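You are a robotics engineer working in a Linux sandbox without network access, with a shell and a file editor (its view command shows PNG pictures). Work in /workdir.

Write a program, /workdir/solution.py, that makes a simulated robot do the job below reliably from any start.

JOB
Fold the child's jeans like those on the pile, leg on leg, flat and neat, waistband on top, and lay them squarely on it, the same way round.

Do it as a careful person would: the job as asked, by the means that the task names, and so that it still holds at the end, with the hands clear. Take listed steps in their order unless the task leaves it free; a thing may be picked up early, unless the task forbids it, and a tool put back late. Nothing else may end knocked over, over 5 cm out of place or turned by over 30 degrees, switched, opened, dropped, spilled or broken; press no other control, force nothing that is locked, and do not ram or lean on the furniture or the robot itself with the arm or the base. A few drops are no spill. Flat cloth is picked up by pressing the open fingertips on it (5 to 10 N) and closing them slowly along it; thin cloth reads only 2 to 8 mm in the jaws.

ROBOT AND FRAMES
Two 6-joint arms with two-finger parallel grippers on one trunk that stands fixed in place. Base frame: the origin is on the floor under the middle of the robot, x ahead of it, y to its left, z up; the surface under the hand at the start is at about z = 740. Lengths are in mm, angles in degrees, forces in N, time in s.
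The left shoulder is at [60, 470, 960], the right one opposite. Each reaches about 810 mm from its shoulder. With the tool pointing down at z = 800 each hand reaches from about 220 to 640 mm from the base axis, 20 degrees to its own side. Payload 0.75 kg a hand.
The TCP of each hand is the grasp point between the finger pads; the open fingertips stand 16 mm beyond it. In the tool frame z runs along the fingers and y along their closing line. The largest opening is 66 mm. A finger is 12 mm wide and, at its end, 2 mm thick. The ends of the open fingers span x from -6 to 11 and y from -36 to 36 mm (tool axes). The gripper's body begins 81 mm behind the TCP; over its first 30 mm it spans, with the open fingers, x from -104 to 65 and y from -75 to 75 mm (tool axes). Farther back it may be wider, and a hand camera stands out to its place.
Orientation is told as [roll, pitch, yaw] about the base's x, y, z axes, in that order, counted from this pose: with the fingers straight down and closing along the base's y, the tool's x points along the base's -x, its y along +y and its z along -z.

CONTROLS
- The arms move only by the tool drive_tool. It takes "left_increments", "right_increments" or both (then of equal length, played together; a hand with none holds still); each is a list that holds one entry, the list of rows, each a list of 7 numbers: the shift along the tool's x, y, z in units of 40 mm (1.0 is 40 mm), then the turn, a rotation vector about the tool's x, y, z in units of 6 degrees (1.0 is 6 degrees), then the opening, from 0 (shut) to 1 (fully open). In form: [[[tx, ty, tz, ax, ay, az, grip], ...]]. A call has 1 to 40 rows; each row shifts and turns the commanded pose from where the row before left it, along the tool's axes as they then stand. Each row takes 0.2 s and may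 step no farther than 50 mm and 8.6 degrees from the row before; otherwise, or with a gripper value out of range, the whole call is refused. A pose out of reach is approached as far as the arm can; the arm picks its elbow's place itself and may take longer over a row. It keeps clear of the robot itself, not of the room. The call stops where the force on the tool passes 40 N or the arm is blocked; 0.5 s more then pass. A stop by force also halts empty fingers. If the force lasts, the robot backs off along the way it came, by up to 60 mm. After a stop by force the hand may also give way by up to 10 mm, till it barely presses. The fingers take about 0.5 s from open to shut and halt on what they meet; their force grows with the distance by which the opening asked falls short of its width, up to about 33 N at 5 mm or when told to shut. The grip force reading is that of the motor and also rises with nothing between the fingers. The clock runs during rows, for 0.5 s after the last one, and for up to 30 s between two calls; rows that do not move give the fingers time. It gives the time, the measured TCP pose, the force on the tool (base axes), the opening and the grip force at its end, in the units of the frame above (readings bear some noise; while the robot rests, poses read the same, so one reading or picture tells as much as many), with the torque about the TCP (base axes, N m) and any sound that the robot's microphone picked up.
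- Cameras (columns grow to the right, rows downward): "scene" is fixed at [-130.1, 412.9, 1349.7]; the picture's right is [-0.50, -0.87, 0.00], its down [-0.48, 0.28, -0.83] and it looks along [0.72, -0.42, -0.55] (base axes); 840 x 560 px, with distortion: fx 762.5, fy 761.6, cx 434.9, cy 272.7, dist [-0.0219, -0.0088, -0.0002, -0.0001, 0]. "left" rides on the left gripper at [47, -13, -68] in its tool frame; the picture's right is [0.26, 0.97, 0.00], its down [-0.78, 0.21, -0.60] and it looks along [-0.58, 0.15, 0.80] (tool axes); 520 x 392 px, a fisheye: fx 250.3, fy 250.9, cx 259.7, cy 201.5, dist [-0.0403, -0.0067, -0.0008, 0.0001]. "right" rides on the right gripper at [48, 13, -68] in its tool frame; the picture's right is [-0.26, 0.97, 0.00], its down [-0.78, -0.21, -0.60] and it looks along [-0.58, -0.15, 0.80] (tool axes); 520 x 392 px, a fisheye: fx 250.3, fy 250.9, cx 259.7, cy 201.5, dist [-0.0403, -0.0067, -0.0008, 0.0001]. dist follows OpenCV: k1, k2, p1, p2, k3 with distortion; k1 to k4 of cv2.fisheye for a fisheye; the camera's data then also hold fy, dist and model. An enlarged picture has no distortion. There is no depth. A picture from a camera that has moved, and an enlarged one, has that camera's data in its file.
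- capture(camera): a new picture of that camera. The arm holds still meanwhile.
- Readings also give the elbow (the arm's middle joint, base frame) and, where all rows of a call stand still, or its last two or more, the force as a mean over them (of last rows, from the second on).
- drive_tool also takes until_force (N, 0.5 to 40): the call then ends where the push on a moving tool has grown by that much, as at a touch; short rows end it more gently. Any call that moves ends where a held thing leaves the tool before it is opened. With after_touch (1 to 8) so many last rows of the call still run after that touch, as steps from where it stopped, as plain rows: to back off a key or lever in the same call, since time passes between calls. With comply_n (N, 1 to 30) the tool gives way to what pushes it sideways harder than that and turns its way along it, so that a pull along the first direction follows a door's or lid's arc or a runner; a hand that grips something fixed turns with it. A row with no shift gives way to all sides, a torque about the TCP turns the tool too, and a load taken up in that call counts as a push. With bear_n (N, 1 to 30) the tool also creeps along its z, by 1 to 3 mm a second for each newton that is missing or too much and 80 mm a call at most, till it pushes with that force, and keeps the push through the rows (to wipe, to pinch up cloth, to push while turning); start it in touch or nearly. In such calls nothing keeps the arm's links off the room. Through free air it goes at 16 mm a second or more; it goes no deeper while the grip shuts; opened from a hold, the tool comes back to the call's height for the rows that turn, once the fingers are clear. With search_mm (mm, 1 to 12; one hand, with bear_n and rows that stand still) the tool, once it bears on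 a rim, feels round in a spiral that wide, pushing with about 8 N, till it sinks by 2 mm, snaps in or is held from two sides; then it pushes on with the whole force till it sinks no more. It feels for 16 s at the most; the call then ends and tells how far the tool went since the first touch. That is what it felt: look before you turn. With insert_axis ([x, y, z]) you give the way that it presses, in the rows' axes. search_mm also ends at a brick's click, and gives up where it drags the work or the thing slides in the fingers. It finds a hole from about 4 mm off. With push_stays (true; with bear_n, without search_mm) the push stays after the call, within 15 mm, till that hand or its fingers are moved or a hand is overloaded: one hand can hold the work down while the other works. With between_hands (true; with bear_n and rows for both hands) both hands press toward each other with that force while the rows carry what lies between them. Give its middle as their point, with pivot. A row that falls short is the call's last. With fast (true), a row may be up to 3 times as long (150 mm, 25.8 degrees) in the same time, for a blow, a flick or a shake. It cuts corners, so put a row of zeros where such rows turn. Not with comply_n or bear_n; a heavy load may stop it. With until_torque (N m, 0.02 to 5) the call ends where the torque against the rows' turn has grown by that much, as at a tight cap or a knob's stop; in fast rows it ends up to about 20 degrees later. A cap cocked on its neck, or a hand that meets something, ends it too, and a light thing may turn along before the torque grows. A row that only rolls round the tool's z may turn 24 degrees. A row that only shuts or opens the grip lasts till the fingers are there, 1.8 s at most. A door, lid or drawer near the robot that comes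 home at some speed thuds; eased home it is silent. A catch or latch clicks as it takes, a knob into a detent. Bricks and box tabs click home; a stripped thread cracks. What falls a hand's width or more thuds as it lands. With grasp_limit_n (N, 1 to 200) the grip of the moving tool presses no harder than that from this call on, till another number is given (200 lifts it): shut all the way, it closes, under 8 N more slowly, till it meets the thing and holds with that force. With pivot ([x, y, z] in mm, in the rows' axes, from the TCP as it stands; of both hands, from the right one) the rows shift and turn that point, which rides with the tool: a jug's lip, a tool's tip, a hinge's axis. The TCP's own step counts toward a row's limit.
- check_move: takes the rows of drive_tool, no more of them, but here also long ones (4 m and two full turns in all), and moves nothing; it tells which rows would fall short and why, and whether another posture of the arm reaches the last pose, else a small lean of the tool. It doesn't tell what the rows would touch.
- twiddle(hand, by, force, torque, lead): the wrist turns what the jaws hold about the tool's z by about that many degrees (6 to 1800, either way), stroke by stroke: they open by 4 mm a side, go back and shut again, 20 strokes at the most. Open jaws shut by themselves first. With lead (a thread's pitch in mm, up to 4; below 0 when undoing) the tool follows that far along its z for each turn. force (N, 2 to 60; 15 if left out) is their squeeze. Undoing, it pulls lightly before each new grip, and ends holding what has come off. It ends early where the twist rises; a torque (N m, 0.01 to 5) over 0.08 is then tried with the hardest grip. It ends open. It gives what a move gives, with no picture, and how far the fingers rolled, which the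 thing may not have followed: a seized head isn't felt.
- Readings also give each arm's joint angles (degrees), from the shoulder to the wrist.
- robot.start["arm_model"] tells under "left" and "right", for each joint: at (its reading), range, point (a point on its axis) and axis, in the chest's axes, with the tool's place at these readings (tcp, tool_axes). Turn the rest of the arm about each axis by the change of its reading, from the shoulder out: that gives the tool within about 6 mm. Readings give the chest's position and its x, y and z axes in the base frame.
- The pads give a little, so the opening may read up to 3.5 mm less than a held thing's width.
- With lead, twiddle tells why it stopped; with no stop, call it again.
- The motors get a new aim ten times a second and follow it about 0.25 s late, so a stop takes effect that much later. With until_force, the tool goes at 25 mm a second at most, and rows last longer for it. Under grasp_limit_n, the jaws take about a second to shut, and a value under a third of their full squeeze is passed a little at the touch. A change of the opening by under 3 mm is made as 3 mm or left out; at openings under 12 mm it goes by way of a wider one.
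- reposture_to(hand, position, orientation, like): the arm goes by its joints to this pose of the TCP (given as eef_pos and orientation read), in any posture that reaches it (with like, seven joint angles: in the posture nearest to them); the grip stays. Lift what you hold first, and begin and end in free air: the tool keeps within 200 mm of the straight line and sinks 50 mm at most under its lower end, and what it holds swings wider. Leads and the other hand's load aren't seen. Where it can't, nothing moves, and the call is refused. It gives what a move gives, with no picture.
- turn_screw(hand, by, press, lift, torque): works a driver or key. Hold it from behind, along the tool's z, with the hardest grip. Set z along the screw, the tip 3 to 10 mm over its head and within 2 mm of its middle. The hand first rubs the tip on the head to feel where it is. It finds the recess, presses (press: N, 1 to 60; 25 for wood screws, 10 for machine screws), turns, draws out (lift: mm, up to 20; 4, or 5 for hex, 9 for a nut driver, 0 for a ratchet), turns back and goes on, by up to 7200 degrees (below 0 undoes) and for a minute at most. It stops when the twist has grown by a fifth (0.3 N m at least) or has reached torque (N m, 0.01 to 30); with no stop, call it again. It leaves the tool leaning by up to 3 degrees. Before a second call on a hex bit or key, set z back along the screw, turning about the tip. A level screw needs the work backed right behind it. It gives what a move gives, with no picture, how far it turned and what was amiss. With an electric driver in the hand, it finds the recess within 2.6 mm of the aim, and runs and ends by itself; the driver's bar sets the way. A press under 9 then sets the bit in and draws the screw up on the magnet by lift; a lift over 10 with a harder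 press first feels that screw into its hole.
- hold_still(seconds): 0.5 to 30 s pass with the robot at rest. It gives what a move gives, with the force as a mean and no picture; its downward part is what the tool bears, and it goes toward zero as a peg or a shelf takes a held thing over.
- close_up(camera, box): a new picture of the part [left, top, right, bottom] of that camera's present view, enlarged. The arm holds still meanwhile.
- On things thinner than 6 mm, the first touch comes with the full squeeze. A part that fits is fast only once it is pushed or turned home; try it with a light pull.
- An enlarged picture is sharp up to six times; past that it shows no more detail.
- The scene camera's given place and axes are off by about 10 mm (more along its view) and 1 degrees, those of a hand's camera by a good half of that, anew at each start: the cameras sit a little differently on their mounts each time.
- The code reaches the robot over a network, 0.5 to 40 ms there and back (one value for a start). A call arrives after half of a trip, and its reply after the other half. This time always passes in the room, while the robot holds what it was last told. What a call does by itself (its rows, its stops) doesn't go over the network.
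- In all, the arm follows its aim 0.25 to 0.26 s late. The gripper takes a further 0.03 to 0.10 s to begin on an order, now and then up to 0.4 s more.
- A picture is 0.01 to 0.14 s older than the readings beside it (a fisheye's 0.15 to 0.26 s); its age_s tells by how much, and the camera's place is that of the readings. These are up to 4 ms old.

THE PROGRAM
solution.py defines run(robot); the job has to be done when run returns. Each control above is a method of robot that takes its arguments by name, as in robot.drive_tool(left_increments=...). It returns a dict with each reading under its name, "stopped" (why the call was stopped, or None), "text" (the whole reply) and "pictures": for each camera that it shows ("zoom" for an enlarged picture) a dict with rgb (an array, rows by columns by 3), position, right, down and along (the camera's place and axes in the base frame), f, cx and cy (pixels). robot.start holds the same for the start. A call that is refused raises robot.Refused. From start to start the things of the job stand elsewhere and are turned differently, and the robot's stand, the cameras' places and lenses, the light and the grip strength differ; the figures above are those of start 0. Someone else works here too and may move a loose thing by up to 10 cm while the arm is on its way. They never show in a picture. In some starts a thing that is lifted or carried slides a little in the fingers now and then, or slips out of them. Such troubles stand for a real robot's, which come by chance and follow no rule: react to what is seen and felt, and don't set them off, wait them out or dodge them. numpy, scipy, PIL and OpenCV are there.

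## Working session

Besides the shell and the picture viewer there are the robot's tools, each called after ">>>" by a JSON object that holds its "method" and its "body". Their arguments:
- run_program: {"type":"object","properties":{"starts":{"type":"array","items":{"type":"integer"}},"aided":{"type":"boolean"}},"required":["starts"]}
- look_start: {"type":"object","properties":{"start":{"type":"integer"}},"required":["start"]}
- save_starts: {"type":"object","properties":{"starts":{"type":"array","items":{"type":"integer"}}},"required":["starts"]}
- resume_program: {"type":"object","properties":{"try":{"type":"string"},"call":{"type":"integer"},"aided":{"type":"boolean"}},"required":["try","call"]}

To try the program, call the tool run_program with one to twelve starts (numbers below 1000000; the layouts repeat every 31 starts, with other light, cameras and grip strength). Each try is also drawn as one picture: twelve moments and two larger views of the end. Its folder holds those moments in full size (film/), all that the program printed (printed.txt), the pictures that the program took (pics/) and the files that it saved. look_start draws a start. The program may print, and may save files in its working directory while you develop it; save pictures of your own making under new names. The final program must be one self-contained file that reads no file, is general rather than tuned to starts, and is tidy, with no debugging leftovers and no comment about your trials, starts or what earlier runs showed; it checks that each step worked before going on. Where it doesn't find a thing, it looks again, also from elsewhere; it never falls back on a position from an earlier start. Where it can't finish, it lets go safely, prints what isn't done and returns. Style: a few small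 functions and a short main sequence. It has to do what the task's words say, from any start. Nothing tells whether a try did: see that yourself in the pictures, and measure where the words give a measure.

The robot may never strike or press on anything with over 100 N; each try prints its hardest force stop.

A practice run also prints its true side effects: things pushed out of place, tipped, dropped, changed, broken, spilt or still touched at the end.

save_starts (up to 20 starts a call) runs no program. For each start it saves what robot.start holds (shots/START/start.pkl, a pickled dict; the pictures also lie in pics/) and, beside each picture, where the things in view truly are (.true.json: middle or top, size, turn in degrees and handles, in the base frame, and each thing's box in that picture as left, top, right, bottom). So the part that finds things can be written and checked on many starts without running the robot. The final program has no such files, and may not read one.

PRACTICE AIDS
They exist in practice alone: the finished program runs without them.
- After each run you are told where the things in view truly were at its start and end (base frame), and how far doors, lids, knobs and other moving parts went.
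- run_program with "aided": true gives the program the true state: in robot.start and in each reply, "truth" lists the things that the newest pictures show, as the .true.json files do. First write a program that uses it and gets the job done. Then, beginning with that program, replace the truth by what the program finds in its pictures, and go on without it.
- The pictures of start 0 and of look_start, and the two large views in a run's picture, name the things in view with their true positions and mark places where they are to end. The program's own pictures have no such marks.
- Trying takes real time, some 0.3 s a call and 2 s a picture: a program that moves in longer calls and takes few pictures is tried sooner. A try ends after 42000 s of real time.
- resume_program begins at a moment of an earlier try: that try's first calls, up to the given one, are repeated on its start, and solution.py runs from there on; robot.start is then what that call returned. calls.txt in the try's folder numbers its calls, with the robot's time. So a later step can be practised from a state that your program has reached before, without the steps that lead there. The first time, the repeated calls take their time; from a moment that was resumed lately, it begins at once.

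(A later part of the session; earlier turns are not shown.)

```bash
cd /workdir/dev; cat dbg.py; cat e0.py; cat build.sh; ls
```

```text
# ================================================================ dev harness
import pickle, traceback, time
np.set_printoptions(suppress=True, linewidth=250, precision=1)
SAVE = {"pics": [], "marks": {}, "seen": []}
def log(*a):
    with open('log.txt', 'a') as f: print(*[round(float(x), 1) if isinstance(x, (float, np.floating)) else x for x in a], file=f)
def note(*a): log('  >', *a)
def seen(name, o):
    SAVE['seen'].append((name, SAVE.get('tag'), dict(o.__dict__)))
    log('  > SEEN', name, 'origin', o.origin[:2], 'dir', o.direction, 'L', o.length, 'W', o.width, 'A', o.area / 100)
class Proxy:
    def __init__(s, robot):
        s.r = robot; s.start = robot.start; s.Refused = robot.Refused; s.things = {}; s.n = 0; s.last_drive = 0; s.note(robot.start)
    def note(s, rep):
        tr = rep.get('truth')
        if tr:
            for t in (tr['things'] if isinstance(tr, dict) else tr):
                if t['name'] == 'folded jeans' and t['centre'][2] < 770: continue
                old = s.things.get(t['name']); s.things[t['name']] = t
                if t['name'] == 'folded jeans' and (old is None or np.abs(np.array(old['centre']) - t['centre']).max() > 1.5): log('      truth pile', t['centre'], t['yaw'])
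                if t['name'] == 'small jeans' and (old is None or np.abs(np.array(old['own_corners']) - t['own_corners']).max() > 1.5):
                    log('      truth own', np.array(t['own_corners']).astype(int).tolist(), 'box', np.array(t['corners']).astype(int)[:, :2].tolist(), 'top', t['top_z'], 'neck', t.get('neck'))
    def __getattr__(s, name):
        def call(**kw):
            rep = getattr(s.r, name)(**kw); s.n += 1; s.note(rep); s.last_drive = s.n if name == 'drive_tool' else s.last_drive; return rep
        return call
_follow, _picture = Arms.follow, Arms.picture
def follow(self, paths, grips=None, **options):
    want = {h: p[-1] for h, p in paths.items()}
    try: _follow(self, paths, grips, **options)
    finally: report(self, want)
def report(self, want):
    r = self.reply
    for h, (tip, axes) in want.items():
        at, held = self.pose(h)
        log(f"#{self.robot.n} t={r['t']:.1f} {h[0]} goal={tip.round().astype(int).tolist()} off={(at-tip).round().astype(int).tolist()} ang={np.degrees(np.linalg.norm(turn_between(axes,held))):.0f} F={np.round(r[h+'_wrist_force']).astype(int).tolist()} w={r[h+'_width']}")
    for l in r['text'].split('\n'):
        if l and not l.startswith(('left_', 'right_', 'chest', 't:', 'left joints', 'right joints', 'stops so far', 'hardest press')): log('   !!', l[:260])
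def picture(self, hand):
    p = _picture(self, hand); p['tag'] = SAVE.get('tag', ''); p['t'] = self.reply['t']; p['truth'] = dict(self.robot.things); p['tip'] = self.pose(hand); SAVE['pics'].append(p); SAVE['errors'] = self.errors; return p
Arms.follow, Arms.picture = follow, picture
_init = Arms.__init__
def init(self, robot):
    _init(self, robot); ARMS.append(self); SAVE['arm_model'] = robot.start['arm_model']
Arms.__init__, ARMS = init, []
def tag(name):
    SAVE['tag'] = name; log('==', name)
    if ARMS:
        a = ARMS[-1]
        SAVE.setdefault('states', {})[name] = dict(call=a.robot.last_drive, command=dict(a.command), goal=dict(a.goal), grip=dict(a.grip), tcp={h: a.reading(h)[0] for h in HANDS}, seen={n: o for n, t, o in SAVE['seen']})
def scene(arms, box=None):
    rep = arms.robot.close_up(camera='scene', box=box) if box else arms.robot.capture(camera='scene')
    SAVE.setdefault('scenes', []).append((SAVE.get('tag'), cv2.imencode('.jpg', next(iter(rep['pictures'].values()))['rgb'])[1]))
main = run
def run(robot):
    key = robot.start['left_eef_pos'][0], robot.start['right_eef_pos'][0]
    start = KEYS.get(key); globals().update(VAR.get(start, {})); log('start', start, VAR.get(start))
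    try:
        main(Proxy(robot))
    except Exception:
        log(traceback.format_exc())
    for p in SAVE['pics']: p.pop('layers', None); p['jpg'] = cv2.imencode('.jpg', p.pop('rgb'), [1, 96])[1]
    pickle.dump(SAVE, open('log.pkl', 'wb'))
VAR = {}
#!/bin/bash
# build.sh eN [state] -> solution.py
cd /workdir; python3 - > dev/keys.py <<'P'
import glob,pickle
K={}
for f in glob.glob('shots/*/start.pkl'):
    s=pickle.load(open(f,'rb')); K[(s['left_eef_pos'][0],s['right_eef_pos'][0])]=int(f.split('/')[1])
print('\nKEYS =',K)
P
cat dev/core.py dev/see.py dev/job.py dev/dbg.py dev/keys.py ${2:+dev/state.py} dev/$1.py > solution.py; python3 -c "import solution" && echo built; date
ba.py
build.sh
cc.py
core.py
core_e13.py
dbg.py
e0.py
e1.py
e10.py
e11.py
e12.py
e13.py
e2.py
e3.py
e4.py
e5.py
e6.py
e7.py
e8.py
e9.py
edge.py
ev.py
ev2.py
ev3.py
far.py
grid.py
job.py
job_e11.py
job_e13.py
keys.py
kin.py
lay.py
lib0.py
lib1.py
mock.py
mos.py
pv.py
raw.py
res.py
sc.py
score.py
see.py
see_e13.py
sheet.py
show.py
state.py
sv.py
t1.py
vis.py
```

```bash
cd /workdir; grep -E "^  >|!!|^==" runs/020_start20/log.txt | cut -c1-220; cat dev/raw.py; cat dev/mos.py; cat dev/score.py; nproc
```

```text
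== survey
  > misfit [ 5  8  5 11  5  6  7  9  9  8  9  7  6  7] {'left': array([-0.3,  0.5, -0.9, -0.3,  2.2,  0.4]), 'right': array([-0.8, -0.3,  0.1,  2.9,  0.1,  0.7])}
== pile
  > SEEN pile origin [ 344.1 -373.4] dir 12.5 L 227.2 W 172.1 A 374.8
  > SEEN jeans origin [455.5 473.6] dir -84.4 L 643.8 W 366.8 A 1746.7
  > wall 700.0
== pinch1
  > edge miss -0.5
  > edge miss 0.5
   !! right hand out of reach, approached as far as the arm can: row 1 (row 1: joint 2 at its end (1 is at the shoulder); short by 3.0 mm and 0.0 degrees)
== fold1
  > left held 85.1 130.0 slant 18 lean 0.0
  > right held 622.0 173.3 slant -55 lean 43.6
== strip
  > SEEN jeans origin [362.3 466.9] dir -85.6 L 643.5 W 171.9 A 856.9
== waist
  > edge miss -0.5
  > left scooped 38.2 32.2 swerve -0.0 w 4.4
  > room 82.4 draw 82.6
== hem
  > edge miss 6.5
  > right scooped 604.6 -32.3 swerve 0.0 w 3.4
== fold2
== doubled
  > SEEN doubled origin [393.4 443. ] dir -88.9 L 480.3 W 174.9 A 670.5
  > left tip in doubled 15.5 34.4 held 38.2 32.2
== fold3
== packet
  > SEEN jeans origin [386.4 207.4] dir -85.9 L 248.6 W 169.2 A 398.2
== pile
  > SEEN pile origin [ 343.7 -372.9] dir 12.4 L 226.5 W 172.2 A 373.2
== scoop
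  > edge miss -11.5
  > right scooped 188.3 0.3 swerve 0.0 w 12.2
== carry
== lay
  > release lean 28.0
== release
== end
  > SEEN end origin [ 335.4 -387.8] dir 17.8 L 249.3 W 171.0 A 409.6
  > over 8.1
== side
# raw.py RUN tag idx[,idx] cols W [starts] [crop x0,y0,x1,y1]
from show import *
run,tag,idx,cols,W=sys.argv[1:6]; W=int(W)
ds=sorted(glob.glob(f'/workdir/runs/{run}_*'),key=lambda d:int(''.join(c for c in d.split('start')[-1] if c.isdigit()) or 0))
if len(sys.argv)>6 and sys.argv[6]!='all': ds=[d for s in sys.argv[6].split(',') for d in ds if d.split('start')[-1]==s]
crop=[int(c) for c in sys.argv[7].split(',')] if len(sys.argv)>7 else None
ims=[]
for d in ds:
    S=load(d)
    ps=[p for p in S['pics'] if p['tag'] in tag.split(',')]
    for i in idx.split(','):
        if int(i)>=len(ps) or not ps: ims.append(np.zeros((10,10,3),np.uint8)); continue
        im=ps[int(i)]['rgb'].astype(np.float32); im=np.clip(im*165/np.percentile(im.mean(2),90),0,255).astype(np.uint8)
        if crop: im=im[crop[1]:crop[3],crop[0]:crop[2]]
        im=cv2.resize(im,(W,W*im.shape[0]//im.shape[1]),interpolation=cv2.INTER_CUBIC)
        cv2.putText(im,d.split('start')[-1]+' '+ps[int(i)]['tag']+' '+i,(5,15),0,0.5,(255,255,0),1); ims.append(im)
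sheet(ims,int(cols))
# mos.py RUN tag[,tag] z x0,x1,y0,y1 res cols [starts]
from show import *
run,tags,z,B,res,cols=sys.argv[1:7]; B=[float(b) for b in B.split(',')]
ds=sorted(glob.glob(f'/workdir/runs/{run}_*'),key=lambda d:int(''.join(c for c in d.split('start')[-1] if c.isdigit()) or 0))
if len(sys.argv)>7: ds=[d for s in sys.argv[7].split(',') for d in ds if d.split('start')[-1]==s]
ims=[]
for d in ds:
    S=load(d)
    for t in tags.split(','):
        ps=[p for p in S['pics'] if p['tag']==t]
        if not ps: ims.append(np.zeros((10,10,3),np.uint8)); continue
        tr=ps[-1]['truth']; marks=list(tr.get('small jeans',{}).get('own_corners',[]))+list(S['marks'].get(t,[]))
        ims.append(rgbview(ps,float(z),B,float(res),marks,d.split('start')[-1]+' '+t))
sheet(ims,int(cols))
# score.py RUN : true final geometry in the pile's frame (u toward waistband, v left)
from show import *
import re
def frame(S):
    T=S['pics'][-1]['truth']; P=T['folded jeans']; d=P['yaw']+90; c=vec(*P['centre'][:2],0)
    return T,(lambda q:np.round([(np.r_[q[:2],0]-c)@bearing(d),(np.r_[q[:2],0]-c)@bearing(d+90)]).astype(int))
for d in sorted(glob.glob(f'/workdir/runs/{sys.argv[1]}_*'),key=lambda d:int(d.split('start')[-1])):
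    S=pickle.load(open(d+'/log.pkl','rb'))
    try: T,f=frame(S)
    except KeyError: print(d,'no truth'); continue
    J=T['small jeans']; B=np.array([f(vec(*q)) for q in J['corners']]); O=np.array([f(vec(*q)) for q in J['own_corners']])
    print(d.split('start')[-1].rjust(6),'box',B.tolist(),'mid',f(vec(*J['centre'])),'neck',f(vec(*J['neck'])),'waist',O[2:].tolist(),'hems',O[:2].tolist(),'top',J['top_z'])
2
```

```bash
cd /workdir; cat runs/020_start20/log.txt | sed -n '/== waist/,/== fold3/p' | cut -c1-260
```

```text
== waist
#51 t=58.0 l goal=[391, 465, 790] off=[0, -5, 5] ang=1 F=[-4, -2, 2] w=65.9
  > edge miss -0.5
#53 t=58.8 l goal=[391, 463, 780] off=[0, -3, 5] ang=1 F=[-3, -2, 2] w=65.9
#54 t=59.5 l goal=[391, 461, 768] off=[0, -4, 5] ang=1 F=[-4, -2, 3] w=65.9
#55 t=60.3 l goal=[391, 461, 766] off=[0, -3, 6] ang=1 F=[-6, -1, 8] w=65.5
      truth own [[328, -186, 747], [338, -166, 765], [335, 455, 770], [342, 457, 746]] box [[455, 466], [335, 455], [328, -186], [436, -175]] top 770.0 neck [455.0, 466.0, 752.0]
#57 t=62.1 l goal=[393, 432, 770] off=[5, 5, 2] ang=1 F=[1, 10, 7] w=65.5
      truth own [[328, -186, 747], [338, -166, 765], [334, 449, 779], [349, 454, 756]] box [[448, 464], [334, 449], [328, -186], [436, -175]] top 787.0 neck [448.0, 464.0, 760.0]
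#59 t=63.5 l goal=[393, 432, 770] off=[4, -1, 2] ang=1 F=[1, 1, 1] w=4.4
  > left scooped 38.2 32.2 swerve -0.0 w 4.4
      truth own [[333, -112, 748], [343, -91, 765], [326, 506, 794], [336, 530, 766]] box [[441, -101], [433, 541], [336, 530], [333, -112]] top 795.0 neck [435.0, 538.0, 774.0]
#61 t=66.8 l goal=[387, 514, 774] off=[-2, -5, -6] ang=1 F=[3, -1, -5] w=4.4
  > room 82.4 draw 82.6
== hem
#62 t=70.6 r goal=[366, -94, 790] off=[-5, -7, -10] ang=2 F=[-4, -2, 4] w=65.9
  > edge miss 6.5
#64 t=71.4 r goal=[372, -87, 794] off=[-5, -8, -9] ang=1 F=[-4, -2, 3] w=65.9
#65 t=72.1 r goal=[371, -86, 782] off=[-4, -9, -9] ang=1 F=[-4, -2, 4] w=65.9
#66 t=72.9 r goal=[371, -86, 780] off=[-4, -8, -8] ang=1 F=[-5, -4, 6] w=65.7
#67 t=73.6 r goal=[371, -86, 779] off=[-3, -8, -7] ang=1 F=[-6, -6, 8] w=65.5
      truth own [[331, -97, 743], [335, -81, 765], [325, 506, 794], [336, 531, 767]] box [[432, -97], [432, 543], [336, 531], [331, -97]] top 796.0 neck [434.0, 540.0, 775.0]
#69 t=75.4 r goal=[369, -56, 783] off=[-4, -9, -11] ang=1 F=[-3, -4, 4] w=65.9
      truth own [[335, -97, 758], [330, -76, 777], [325, 506, 794], [336, 532, 767]] box [[427, -96], [432, 543], [336, 532], [335, -97]] top 796.0 neck [434.0, 540.0, 775.0]
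#71 t=76.6 r goal=[369, -56, 783] off=[-4, -8, -11] ang=1 F=[-2, -3, 3] w=3.4
  > right scooped 604.6 -32.3 swerve 0.0 w 3.4
== fold2
      truth own [[327, -244, 808], [305, -220, 828], [348, 345, 798], [365, 372, 776]] box [[455, 375], [369, 377], [301, -225], [385, -247]] top 839.0 neck [457.0, 369.0, 784.0]
#73 t=79.9 l goal=[409, 337, 770] off=[-1, 3, 4] ang=0 F=[-5, 2, 1] w=4.4
#73 t=79.9 r goal=[345, -210, 835] off=[-4, -6, -17] ang=2 F=[4, 4, -3] w=3.4
      truth own [[346, -9, 774], [316, 28, 758], [348, 342, 798], [365, 370, 775]] box [[456, 372], [369, 374], [300, -104], [420, -112]] top 803.0 neck [458.0, 367.0, 784.0]
#74 t=82.5 r goal=[345, 19, 766] off=[-3, -11, -9] ang=2 F=[-4, -8, 6] w=3.4
      truth own [[349, 1, 777], [320, 39, 762], [348, 342, 798], [365, 370, 775]] box [[456, 372], [369, 374], [300, -97], [420, -105]] top 805.0 neck [458.0, 367.0, 784.0]
#75 t=83.2 r goal=[347, 30, 775] off=[-2, -12, -14] ang=2 F=[-5, -9, 2] w=3.4
      truth own [[348, -29, 776], [316, 37, 755], [349, 342, 799], [365, 370, 776]] box [[456, 372], [369, 374], [301, -108], [420, -117]] top 805.0 neck [458.0, 367.0, 784.0]
#77 t=84.4 r goal=[347, 30, 775] off=[-3, -10, -14] ang=2 F=[-3, -7, 1] w=65.9
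      truth own [[350, 5, 777], [316, 37, 754], [349, 342, 799], [365, 370, 776]] box [[457, 372], [369, 374], [300, -111], [420, -117]] top 802.0 neck [458.0, 367.0, 784.0]
#78 t=85.8 r goal=[347, 30, 865] off=[-6, -11, -37] ang=4 F=[0, 0, -3] w=65.9
== doubled
      truth own [[364, 83, 777], [330, 116, 754], [369, 428, 800], [382, 453, 771]] box [[478, 454], [382, 453], [313, -33], [432, -40]] top 800.0 neck [480.0, 451.0, 778.0]
#79 t=87.3 l goal=[426, 432, 770] off=[2, -4, 3] ang=1 F=[-1, -1, 0] w=4.4
#80 t=89.3 r goal=[302, -2, 1010] off=[-2, -1, -29] ang=3 F=[4, 8, 1] w=65.9
#82 t=91.3 r goal=[370, -44, 1010] off=[-4, -2, -20] ang=2 F=[-3, -4, -3] w=65.9
  > SEEN doubled origin [393.4 443. ] dir -88.9 L 480.3 W 174.9 A 670.5
  > left tip in doubled 15.5 34.4 held 38.2 32.2
#84 t=93.8 r goal=[400, -230, 1000] off=[1, -1, -18] ang=2 F=[6, 4, 1] w=65.9
== fold3
```

```bash
cd /workdir/dev; python3 raw.py 020 hem,fold2 0,1,2,3,4 5 380 0,8,12,20
```

```text
(no output)
```

View /workdir/view/a.png

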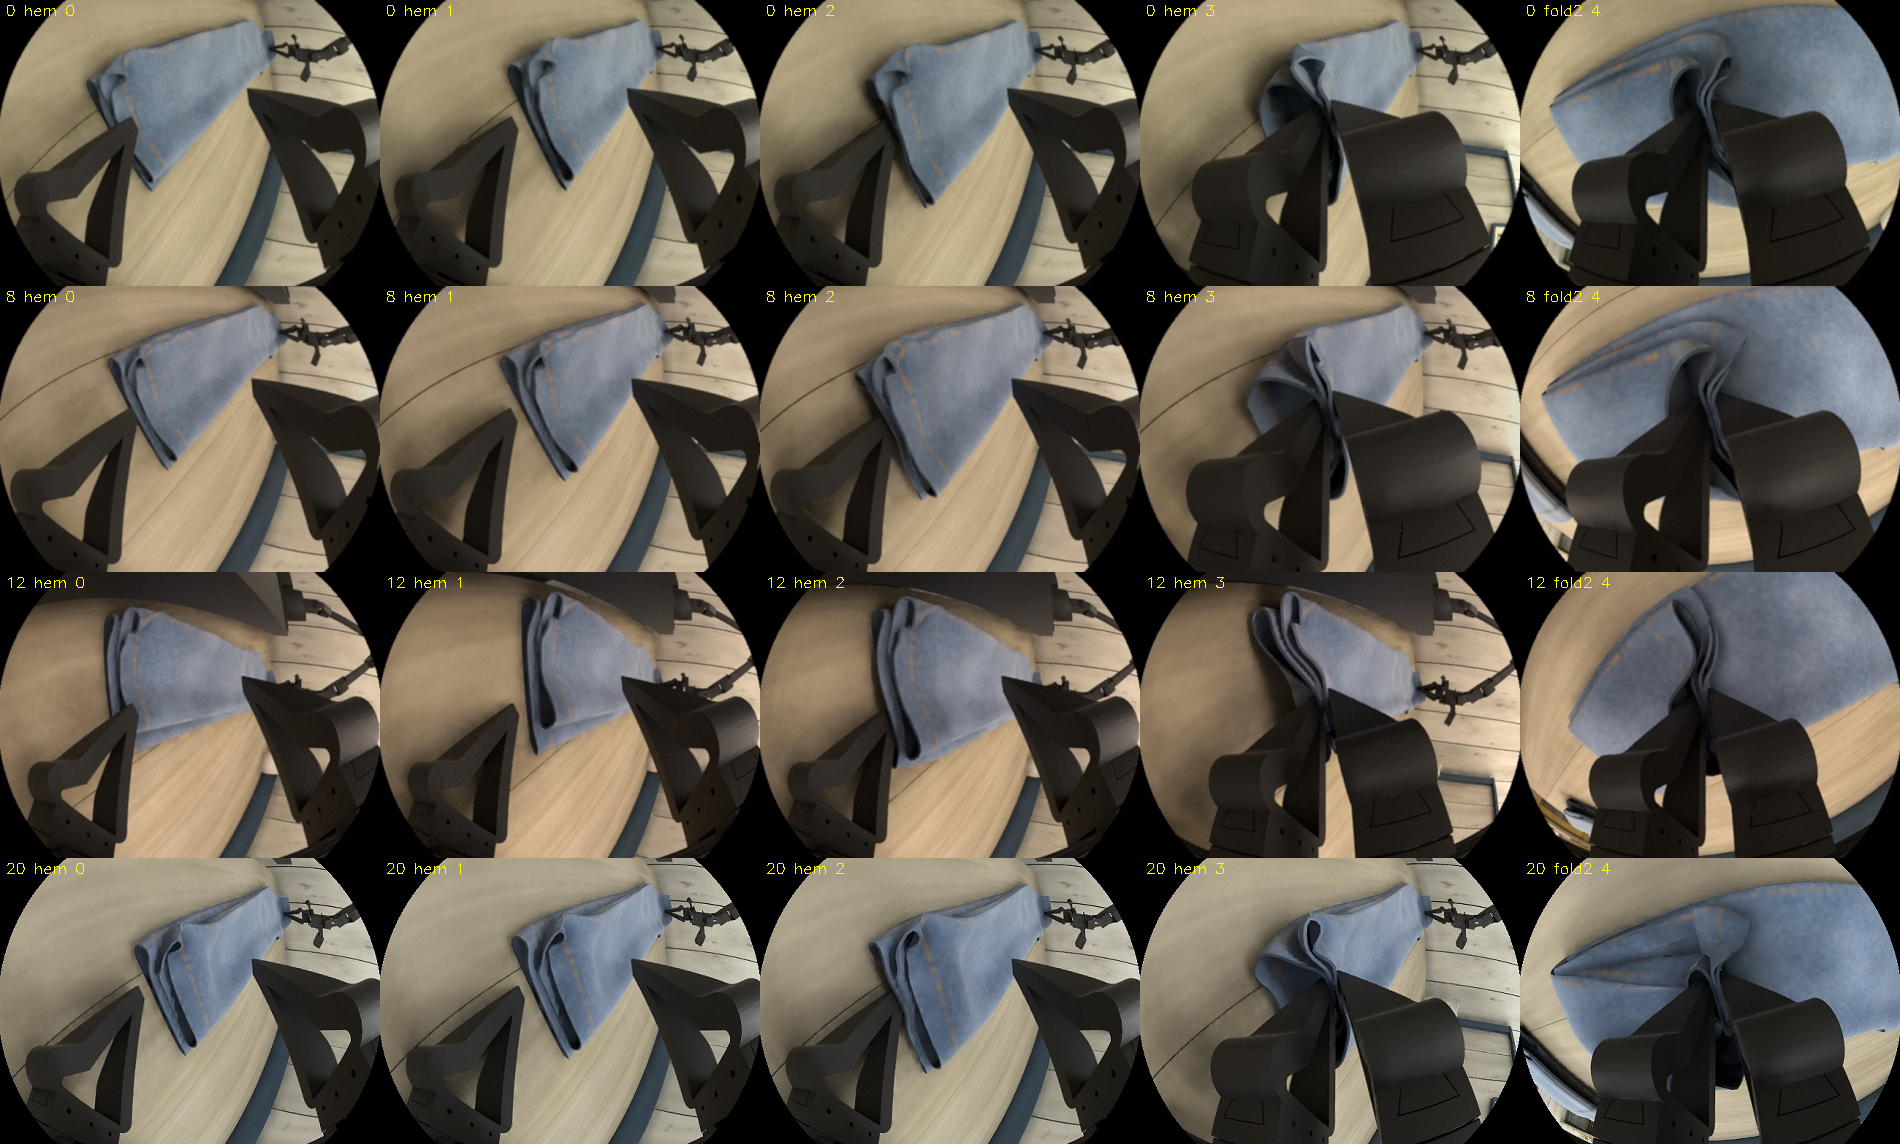

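```bash
cd /workdir; for s in 0 8 12 20; do echo "--- $s"; sed -n '/== waist/,/== fold2/p;/== scoop/,/== carry/p' runs/020_start$s/log.txt | grep -v truth | cut -c1-110; done; cd dev; python3 score.py 020
```

```text
--- 0
== waist
#49 t=54.3 l goal=[376, 432, 790] off=[-2, -3, 4] ang=0 F=[-4, -2, 3] w=65.9
  > edge miss -1.5
#51 t=55.1 l goal=[378, 428, 780] off=[-2, -3, 4] ang=1 F=[-4, -1, 3] w=65.9
#52 t=55.9 l goal=[379, 427, 769] off=[-1, -3, 5] ang=1 F=[-4, -1, 3] w=65.9
#53 t=56.6 l goal=[379, 427, 766] off=[0, -3, 5] ang=1 F=[-6, 0, 6] w=65.9
#55 t=58.4 l goal=[378, 398, 770] off=[5, 4, 1] ang=1 F=[3, 7, 4] w=65.9
#57 t=59.6 l goal=[378, 398, 770] off=[2, -1, 0] ang=0 F=[3, 2, 0] w=4.4
  > left scooped 39.7 27.0 swerve 0.0 w 4.4
#59 t=62.8 l goal=[379, 478, 774] off=[-1, -4, -6] ang=1 F=[6, -1, -4] w=4.4
  > room 84.8 draw 80.2
== hem
#60 t=66.8 r goal=[317, -124, 790] off=[2, 4, 6] ang=0 F=[0, -1, 3] w=65.5
  > edge miss 13.5
#62 t=67.8 r goal=[315, -136, 778] off=[4, 7, 9] ang=1 F=[2, 3, 1] w=65.5
#63 t=68.8 r goal=[312, -139, 764] off=[4, 7, 9] ang=1 F=[2, 0, 2] w=65.5
#64 t=69.5 r goal=[312, -139, 761] off=[4, 6, 10] ang=1 F=[0, -2, 6] w=65.1
#66 t=71.3 r goal=[312, -108, 765] off=[1, 3, 7] ang=1 F=[-2, -2, 2] w=65.5
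#68 t=72.5 r goal=[312, -108, 765] off=[1, 3, 6] ang=1 F=[-1, -2, 2] w=3.3
  > right scooped 608.9 -34.2 swerve 0.0 w 3.3
== fold2
== scoop
#96 t=113.5 r goal=[375, -20, 790] off=[3, 2, 10] ang=1 F=[1, 1, 2] w=65.9
  > edge miss -4.5
#98 t=114.5 r goal=[371, -11, 775] off=[1, 0, 9] ang=0 F=[-2, -4, 2] w=65.9
#99 t=115.2 r goal=[374, -9, 765] off=[0, 1, 7] ang=0 F=[-3, -4, 3] w=65.9
#100 t=115.9 r goal=[374, -9, 762] off=[1, 1, 8] ang=1 F=[-4, -5, 4] w=65.9
#101 t=116.7 r goal=[374, -9, 760] off=[1, 2, 10] ang=1 F=[-5, -6, 8] w=65.5
#103 t=119.1 r goal=[371, 41, 764] off=[1, 0, 7] ang=0 F=[-3, -6, 3] w=65.9
#105 t=121.0 r goal=[371, 41, 764] off=[1, 2, 5] ang=0 F=[-4, -4, 1] w=12.6
  > right scooped 182.5 -0.7 swerve 0.0 w 12.6
== carry
--- 8
== waist
#49 t=52.9 l goal=[320, 486, 790] off=[1, -4, 2] ang=0 F=[-4, -2, 3] w=65.9
  > edge miss 4.5
#51 t=53.7 l goal=[318, 488, 782] off=[2, -4, 4] ang=0 F=[-4, -3, 3] w=65.9
#52 t=54.6 l goal=[317, 489, 769] off=[2, -4, 4] ang=0 F=[-4, -3, 3] w=65.9
#53 t=55.3 l goal=[317, 489, 767] off=[1, -4, 4] ang=0 F=[-3, -3, 3] w=65.9
#54 t=56.0 l goal=[317, 489, 764] off=[2, -4, 6] ang=0 F=[-5, -2, 7] w=65.1
#56 t=57.8 l goal=[307, 460, 768] off=[7, 4, 2] ang=1 F=[5, 12, 7] w=65.5
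#58 t=59.1 l goal=[307, 460, 768] off=[4, -1, 2] ang=0 F=[2, 2, 0] w=4.3
  > left scooped 34.2 22.6 swerve -24.0 w 4.3
#60 t=62.5 l goal=[300, 564, 772] off=[0, -6, 0] ang=0 F=[-4, -3, 0] w=4.3
  > room 60.9 draw 104.1
== hem
#61 t=66.5 r goal=[291, -60, 790] off=[1, 3, 7] ang=0 F=[-2, 0, 3] w=65.9
  > edge miss -3.5
#63 t=67.4 r goal=[290, -53, 777] off=[1, 0, 5] ang=0 F=[-3, -3, 4] w=65.9
#64 t=68.1 r goal=[290, -51, 768] off=[1, 0, 7] ang=0 F=[-4, -5, 7] w=65.5
#66 t=69.9 r goal=[288, -20, 772] off=[1, -1, 6] ang=1 F=[-3, -5, 3] w=65.9
#68 t=71.0 r goal=[288, -20, 772] off=[1, 0, 6] ang=0 F=[-4, -4, 4] w=3.1
  > right scooped 613.2 -25.4 swerve 0.0 w 3.1
== fold2
== scoop
#96 t=112.2 r goal=[377, -32, 790] off=[1, 3, 8] ang=1 F=[0, -1, 3] w=65.5
  > edge miss -16.5
#98 t=113.3 r goal=[375, -12, 777] off=[-1, -1, 6] ang=0 F=[-4, -4, 4] w=65.5
#99 t=114.0 r goal=[377, -9, 767] off=[1, 0, 8] ang=1 F=[-5, -6, 6] w=65.1
#100 t=114.8 r goal=[377, -9, 765] off=[2, 1, 10] ang=1 F=[-6, -6, 7] w=65.1
#102 t=117.2 r goal=[375, 42, 769] off=[4, -3, 6] ang=0 F=[-4, -7, 4] w=65.5
#104 t=118.6 r goal=[375, 42, 769] off=[1, 0, 4] ang=1 F=[-4, -6, 2] w=12.5
  > right scooped 186.3 -0.3 swerve 0.0 w 12.5
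== carry
--- 12
== waist
#47 t=54.5 l goal=[401, 463, 790] off=[-1, -3, 2] ang=0 F=[-6, -1, 2] w=65.5
  > edge miss -2.5
#49 t=55.3 l goal=[397, 459, 782] off=[3, 0, 3] ang=1 F=[1, 1, 1] w=65.5
#50 t=56.2 l goal=[393, 456, 770] off=[3, -1, 2] ang=1 F=[2, 1, 2] w=65.5
#51 t=57.0 l goal=[393, 456, 767] off=[3, -1, 5] ang=1 F=[2, 3, 7] w=65.2
#53 t=58.8 l goal=[375, 432, 771] off=[6, 5, 1] ang=1 F=[8, 6, 1] w=65.2
#55 t=60.0 l goal=[375, 432, 771] off=[4, -1, 0] ang=0 F=[2, 1, 0] w=5.4
  > left scooped 35.0 26.8 swerve -28.0 w 5.4
#57 t=62.4 l goal=[377, 442, 775] off=[-2, -4, -7] ang=2 F=[5, -3, -3] w=5.4
  > room inf draw 10
== hem
#58 t=66.2 r goal=[245, -147, 790] off=[-2, 5, 6] ang=0 F=[-3, -1, 4] w=65.9
  > edge miss 13.5
#60 t=67.2 r goal=[249, -159, 778] off=[0, 7, 6] ang=0 F=[-3, -1, 4] w=65.9
#61 t=67.9 r goal=[247, -161, 767] off=[0, 5, 7] ang=1 F=[-3, -1, 4] w=65.9
#62 t=68.7 r goal=[247, -161, 765] off=[0, 5, 7] ang=0 F=[-2, -1, 3] w=65.9
#63 t=69.4 r goal=[247, -161, 762] off=[1, 6, 7] ang=1 F=[-4, -6, 10] w=65.2
#65 t=71.3 r goal=[239, -131, 766] off=[1, 4, 5] ang=1 F=[-1, -2, 2] w=65.9
#67 t=72.5 r goal=[239, -131, 766] off=[2, 5, 5] ang=1 F=[1, -1, 0] w=3.2
  > right scooped 605.8 -29.2 swerve 24.0 w 3.2
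== fold2
== scoop
#95 t=114.6 r goal=[372, -25, 790] off=[4, 9, 13] ang=1 F=[1, 1, 2] w=65.9
  > edge miss -3.5
#97 t=115.7 r goal=[369, -24, 771] off=[3, 7, 10] ang=1 F=[0, -1, 2] w=65.9
#98 t=116.5 r goal=[369, -23, 763] off=[1, 5, 9] ang=0 F=[-2, -3, 3] w=65.9
#99 t=117.2 r goal=[369, -23, 761] off=[2, 6, 9] ang=0 F=[-4, -3, 4] w=65.9
#100 t=117.9 r goal=[369, -23, 759] off=[2, 6, 11] ang=0 F=[-4, -6, 8] w=65.5
#102 t=120.3 r goal=[370, 31, 763] off=[4, 3, 7] ang=1 F=[-4, -6, 4] w=65.9
#104 t=121.7 r goal=[370, 31, 763] off=[3, 4, 7] ang=0 F=[-2, -4, 3] w=13.3
  > right scooped 182.7 0.5 swerve 0.0 w 13.3
== carry
--- 20
== waist
#51 t=58.0 l goal=[391, 465, 790] off=[0, -5, 5] ang=1 F=[-4, -2, 2] w=65.9
  > edge miss -0.5
#53 t=58.8 l goal=[391, 463, 780] off=[0, -3, 5] ang=1 F=[-3, -2, 2] w=65.9
#54 t=59.5 l goal=[391, 461, 768] off=[0, -4, 5] ang=1 F=[-4, -2, 3] w=65.9
#55 t=60.3 l goal=[391, 461, 766] off=[0, -3, 6] ang=1 F=[-6, -1, 8] w=65.5
#57 t=62.1 l goal=[393, 432, 770] off=[5, 5, 2] ang=1 F=[1, 10, 7] w=65.5
#59 t=63.5 l goal=[393, 432, 770] off=[4, -1, 2] ang=1 F=[1, 1, 1] w=4.4
  > left scooped 38.2 32.2 swerve -0.0 w 4.4
#61 t=66.8 l goal=[387, 514, 774] off=[-2, -5, -6] ang=1 F=[3, -1, -5] w=4.4
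  > room 82.4 draw 82.6
== hem
#62 t=70.6 r goal=[366, -94, 790] off=[-5, -7, -10] ang=2 F=[-4, -2, 4] w=65.9
  > edge miss 6.5
#64 t=71.4 r goal=[372, -87, 794] off=[-5, -8, -9] ang=1 F=[-4, -2, 3] w=65.9
#65 t=72.1 r goal=[371, -86, 782] off=[-4, -9, -9] ang=1 F=[-4, -2, 4] w=65.9
#66 t=72.9 r goal=[371, -86, 780] off=[-4, -8, -8] ang=1 F=[-5, -4, 6] w=65.7
#67 t=73.6 r goal=[371, -86, 779] off=[-3, -8, -7] ang=1 F=[-6, -6, 8] w=65.5
#69 t=75.4 r goal=[369, -56, 783] off=[-4, -9, -11] ang=1 F=[-3, -4, 4] w=65.9
#71 t=76.6 r goal=[369, -56, 783] off=[-4, -8, -11] ang=1 F=[-2, -3, 3] w=3.4
  > right scooped 604.6 -32.3 swerve 0.0 w 3.4
== fold2
== scoop
#99 t=117.4 r goal=[403, -37, 790] off=[-5, -7, -14] ang=2 F=[-3, -2, 3] w=65.9
  > edge miss -11.5
#101 t=118.6 r goal=[407, -13, 798] off=[-5, -8, -12] ang=1 F=[-4, -4, 3] w=65.9
#102 t=119.5 r goal=[407, -12, 785] off=[-6, -9, -12] ang=2 F=[-4, -3, 4] w=65.9
#103 t=120.3 r goal=[407, -12, 783] off=[-5, -8, -11] ang=1 F=[-4, -4, 3] w=65.9
#104 t=121.0 r goal=[407, -12, 780] off=[-5, -7, -8] ang=1 F=[-6, -6, 7] w=65.5
#106 t=123.5 r goal=[403, 40, 784] off=[-1, -12, -12] ang=1 F=[-2, -6, 4] w=65.9
#108 t=124.7 r goal=[403, 40, 784] off=[-4, -8, -13] ang=1 F=[-2, -4, 2] w=12.2
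  > right scooped 188.3 0.3 swerve 0.0 w 12.2
== carry
     0 box [[133, -69], [118, 84], [-109, 76], [-108, -82]] mid [19 -2] neck [117  86] waist [[121, -29], [107, -30]] hems [[-17, -59], [-21, -56]] top 842.0
     8 box [[122, -78], [107, 82], [-123, 65], [-117, -93]] mid [  8 -11] neck [105  82] waist [[116, -26], [99, -32]] hems [[-23, -75], [-35, -65]] top 845.0
    12 box [[129, -64], [105, 94], [-122, 74], [-113, -84]] mid [11 -3] neck [103  92] waist [[117, -14], [102, -23]] hems [[-14, -85], [-21, -76]] top 839.0
    20 box [[117, -79], [108, 94], [-132, 63], [-121, -93]] mid [  5 -10] neck [108  94] waist [[122, -21], [109, -19]] hems [[-6, -42], [-29, -71]] top 844.0
```

```bash
cd /workdir/dev; python3 mos.py 020 doubled,packet 760 270,530,-90,520 1.0 8; cp ../view/a.png ../view/b.png; python3 mos.py 020 pile,end 805 260,660,-560,-180 1.0 4
```

```text
(no output)
```

View /workdir/view/b.png

```text
read_image /workdir/view/b.png failed: ret.returncode=1, ret.stderr=b'convert: the picture is 4880x260 pixels; each side may be at most 4096\n'
```

View /workdir/view/a.png

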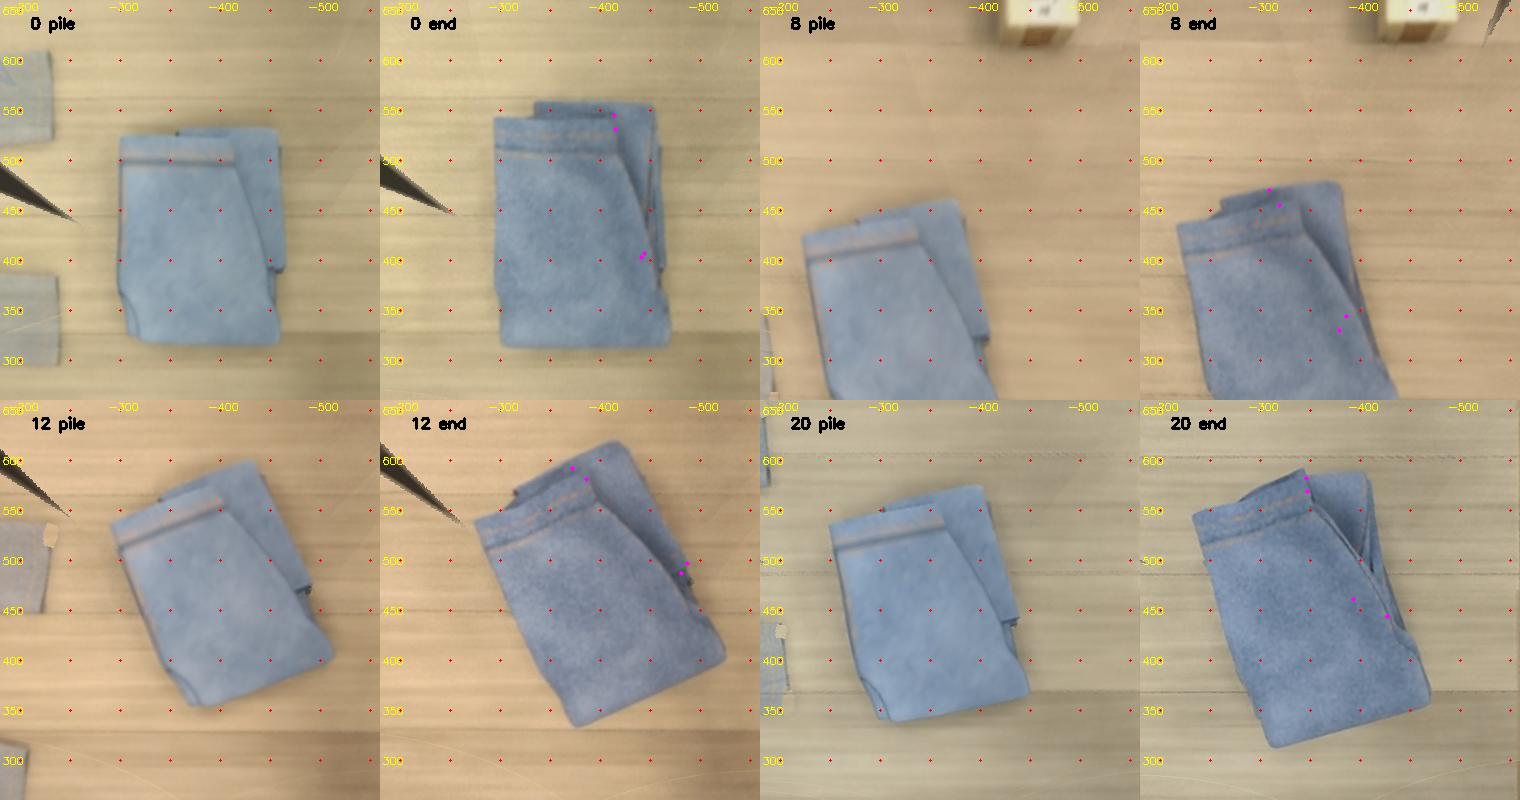

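```bash
cd /workdir/dev; python3 raw.py 020 hem,fold2 2,3,4 6 315 0,8,12,20 130,20,370,260
```

```text
(no output)
```

View /workdir/view/a.png

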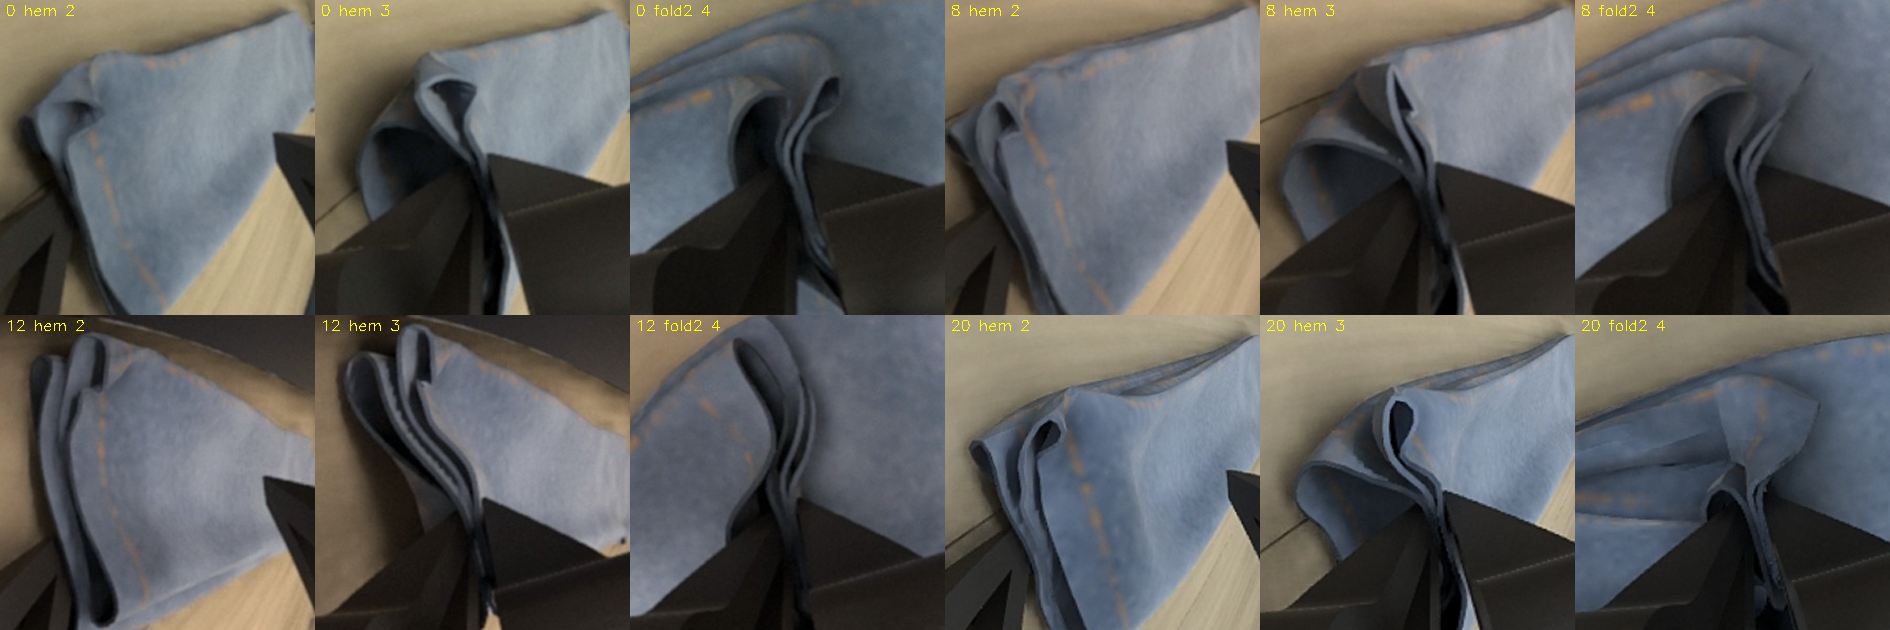

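```bash
cd /workdir/dev; python3 raw.py 020 waist,fold3,scoop 2,3,4,8 8 240 0,8,12,20 130,10,400,280
```

```text
(no output)
```

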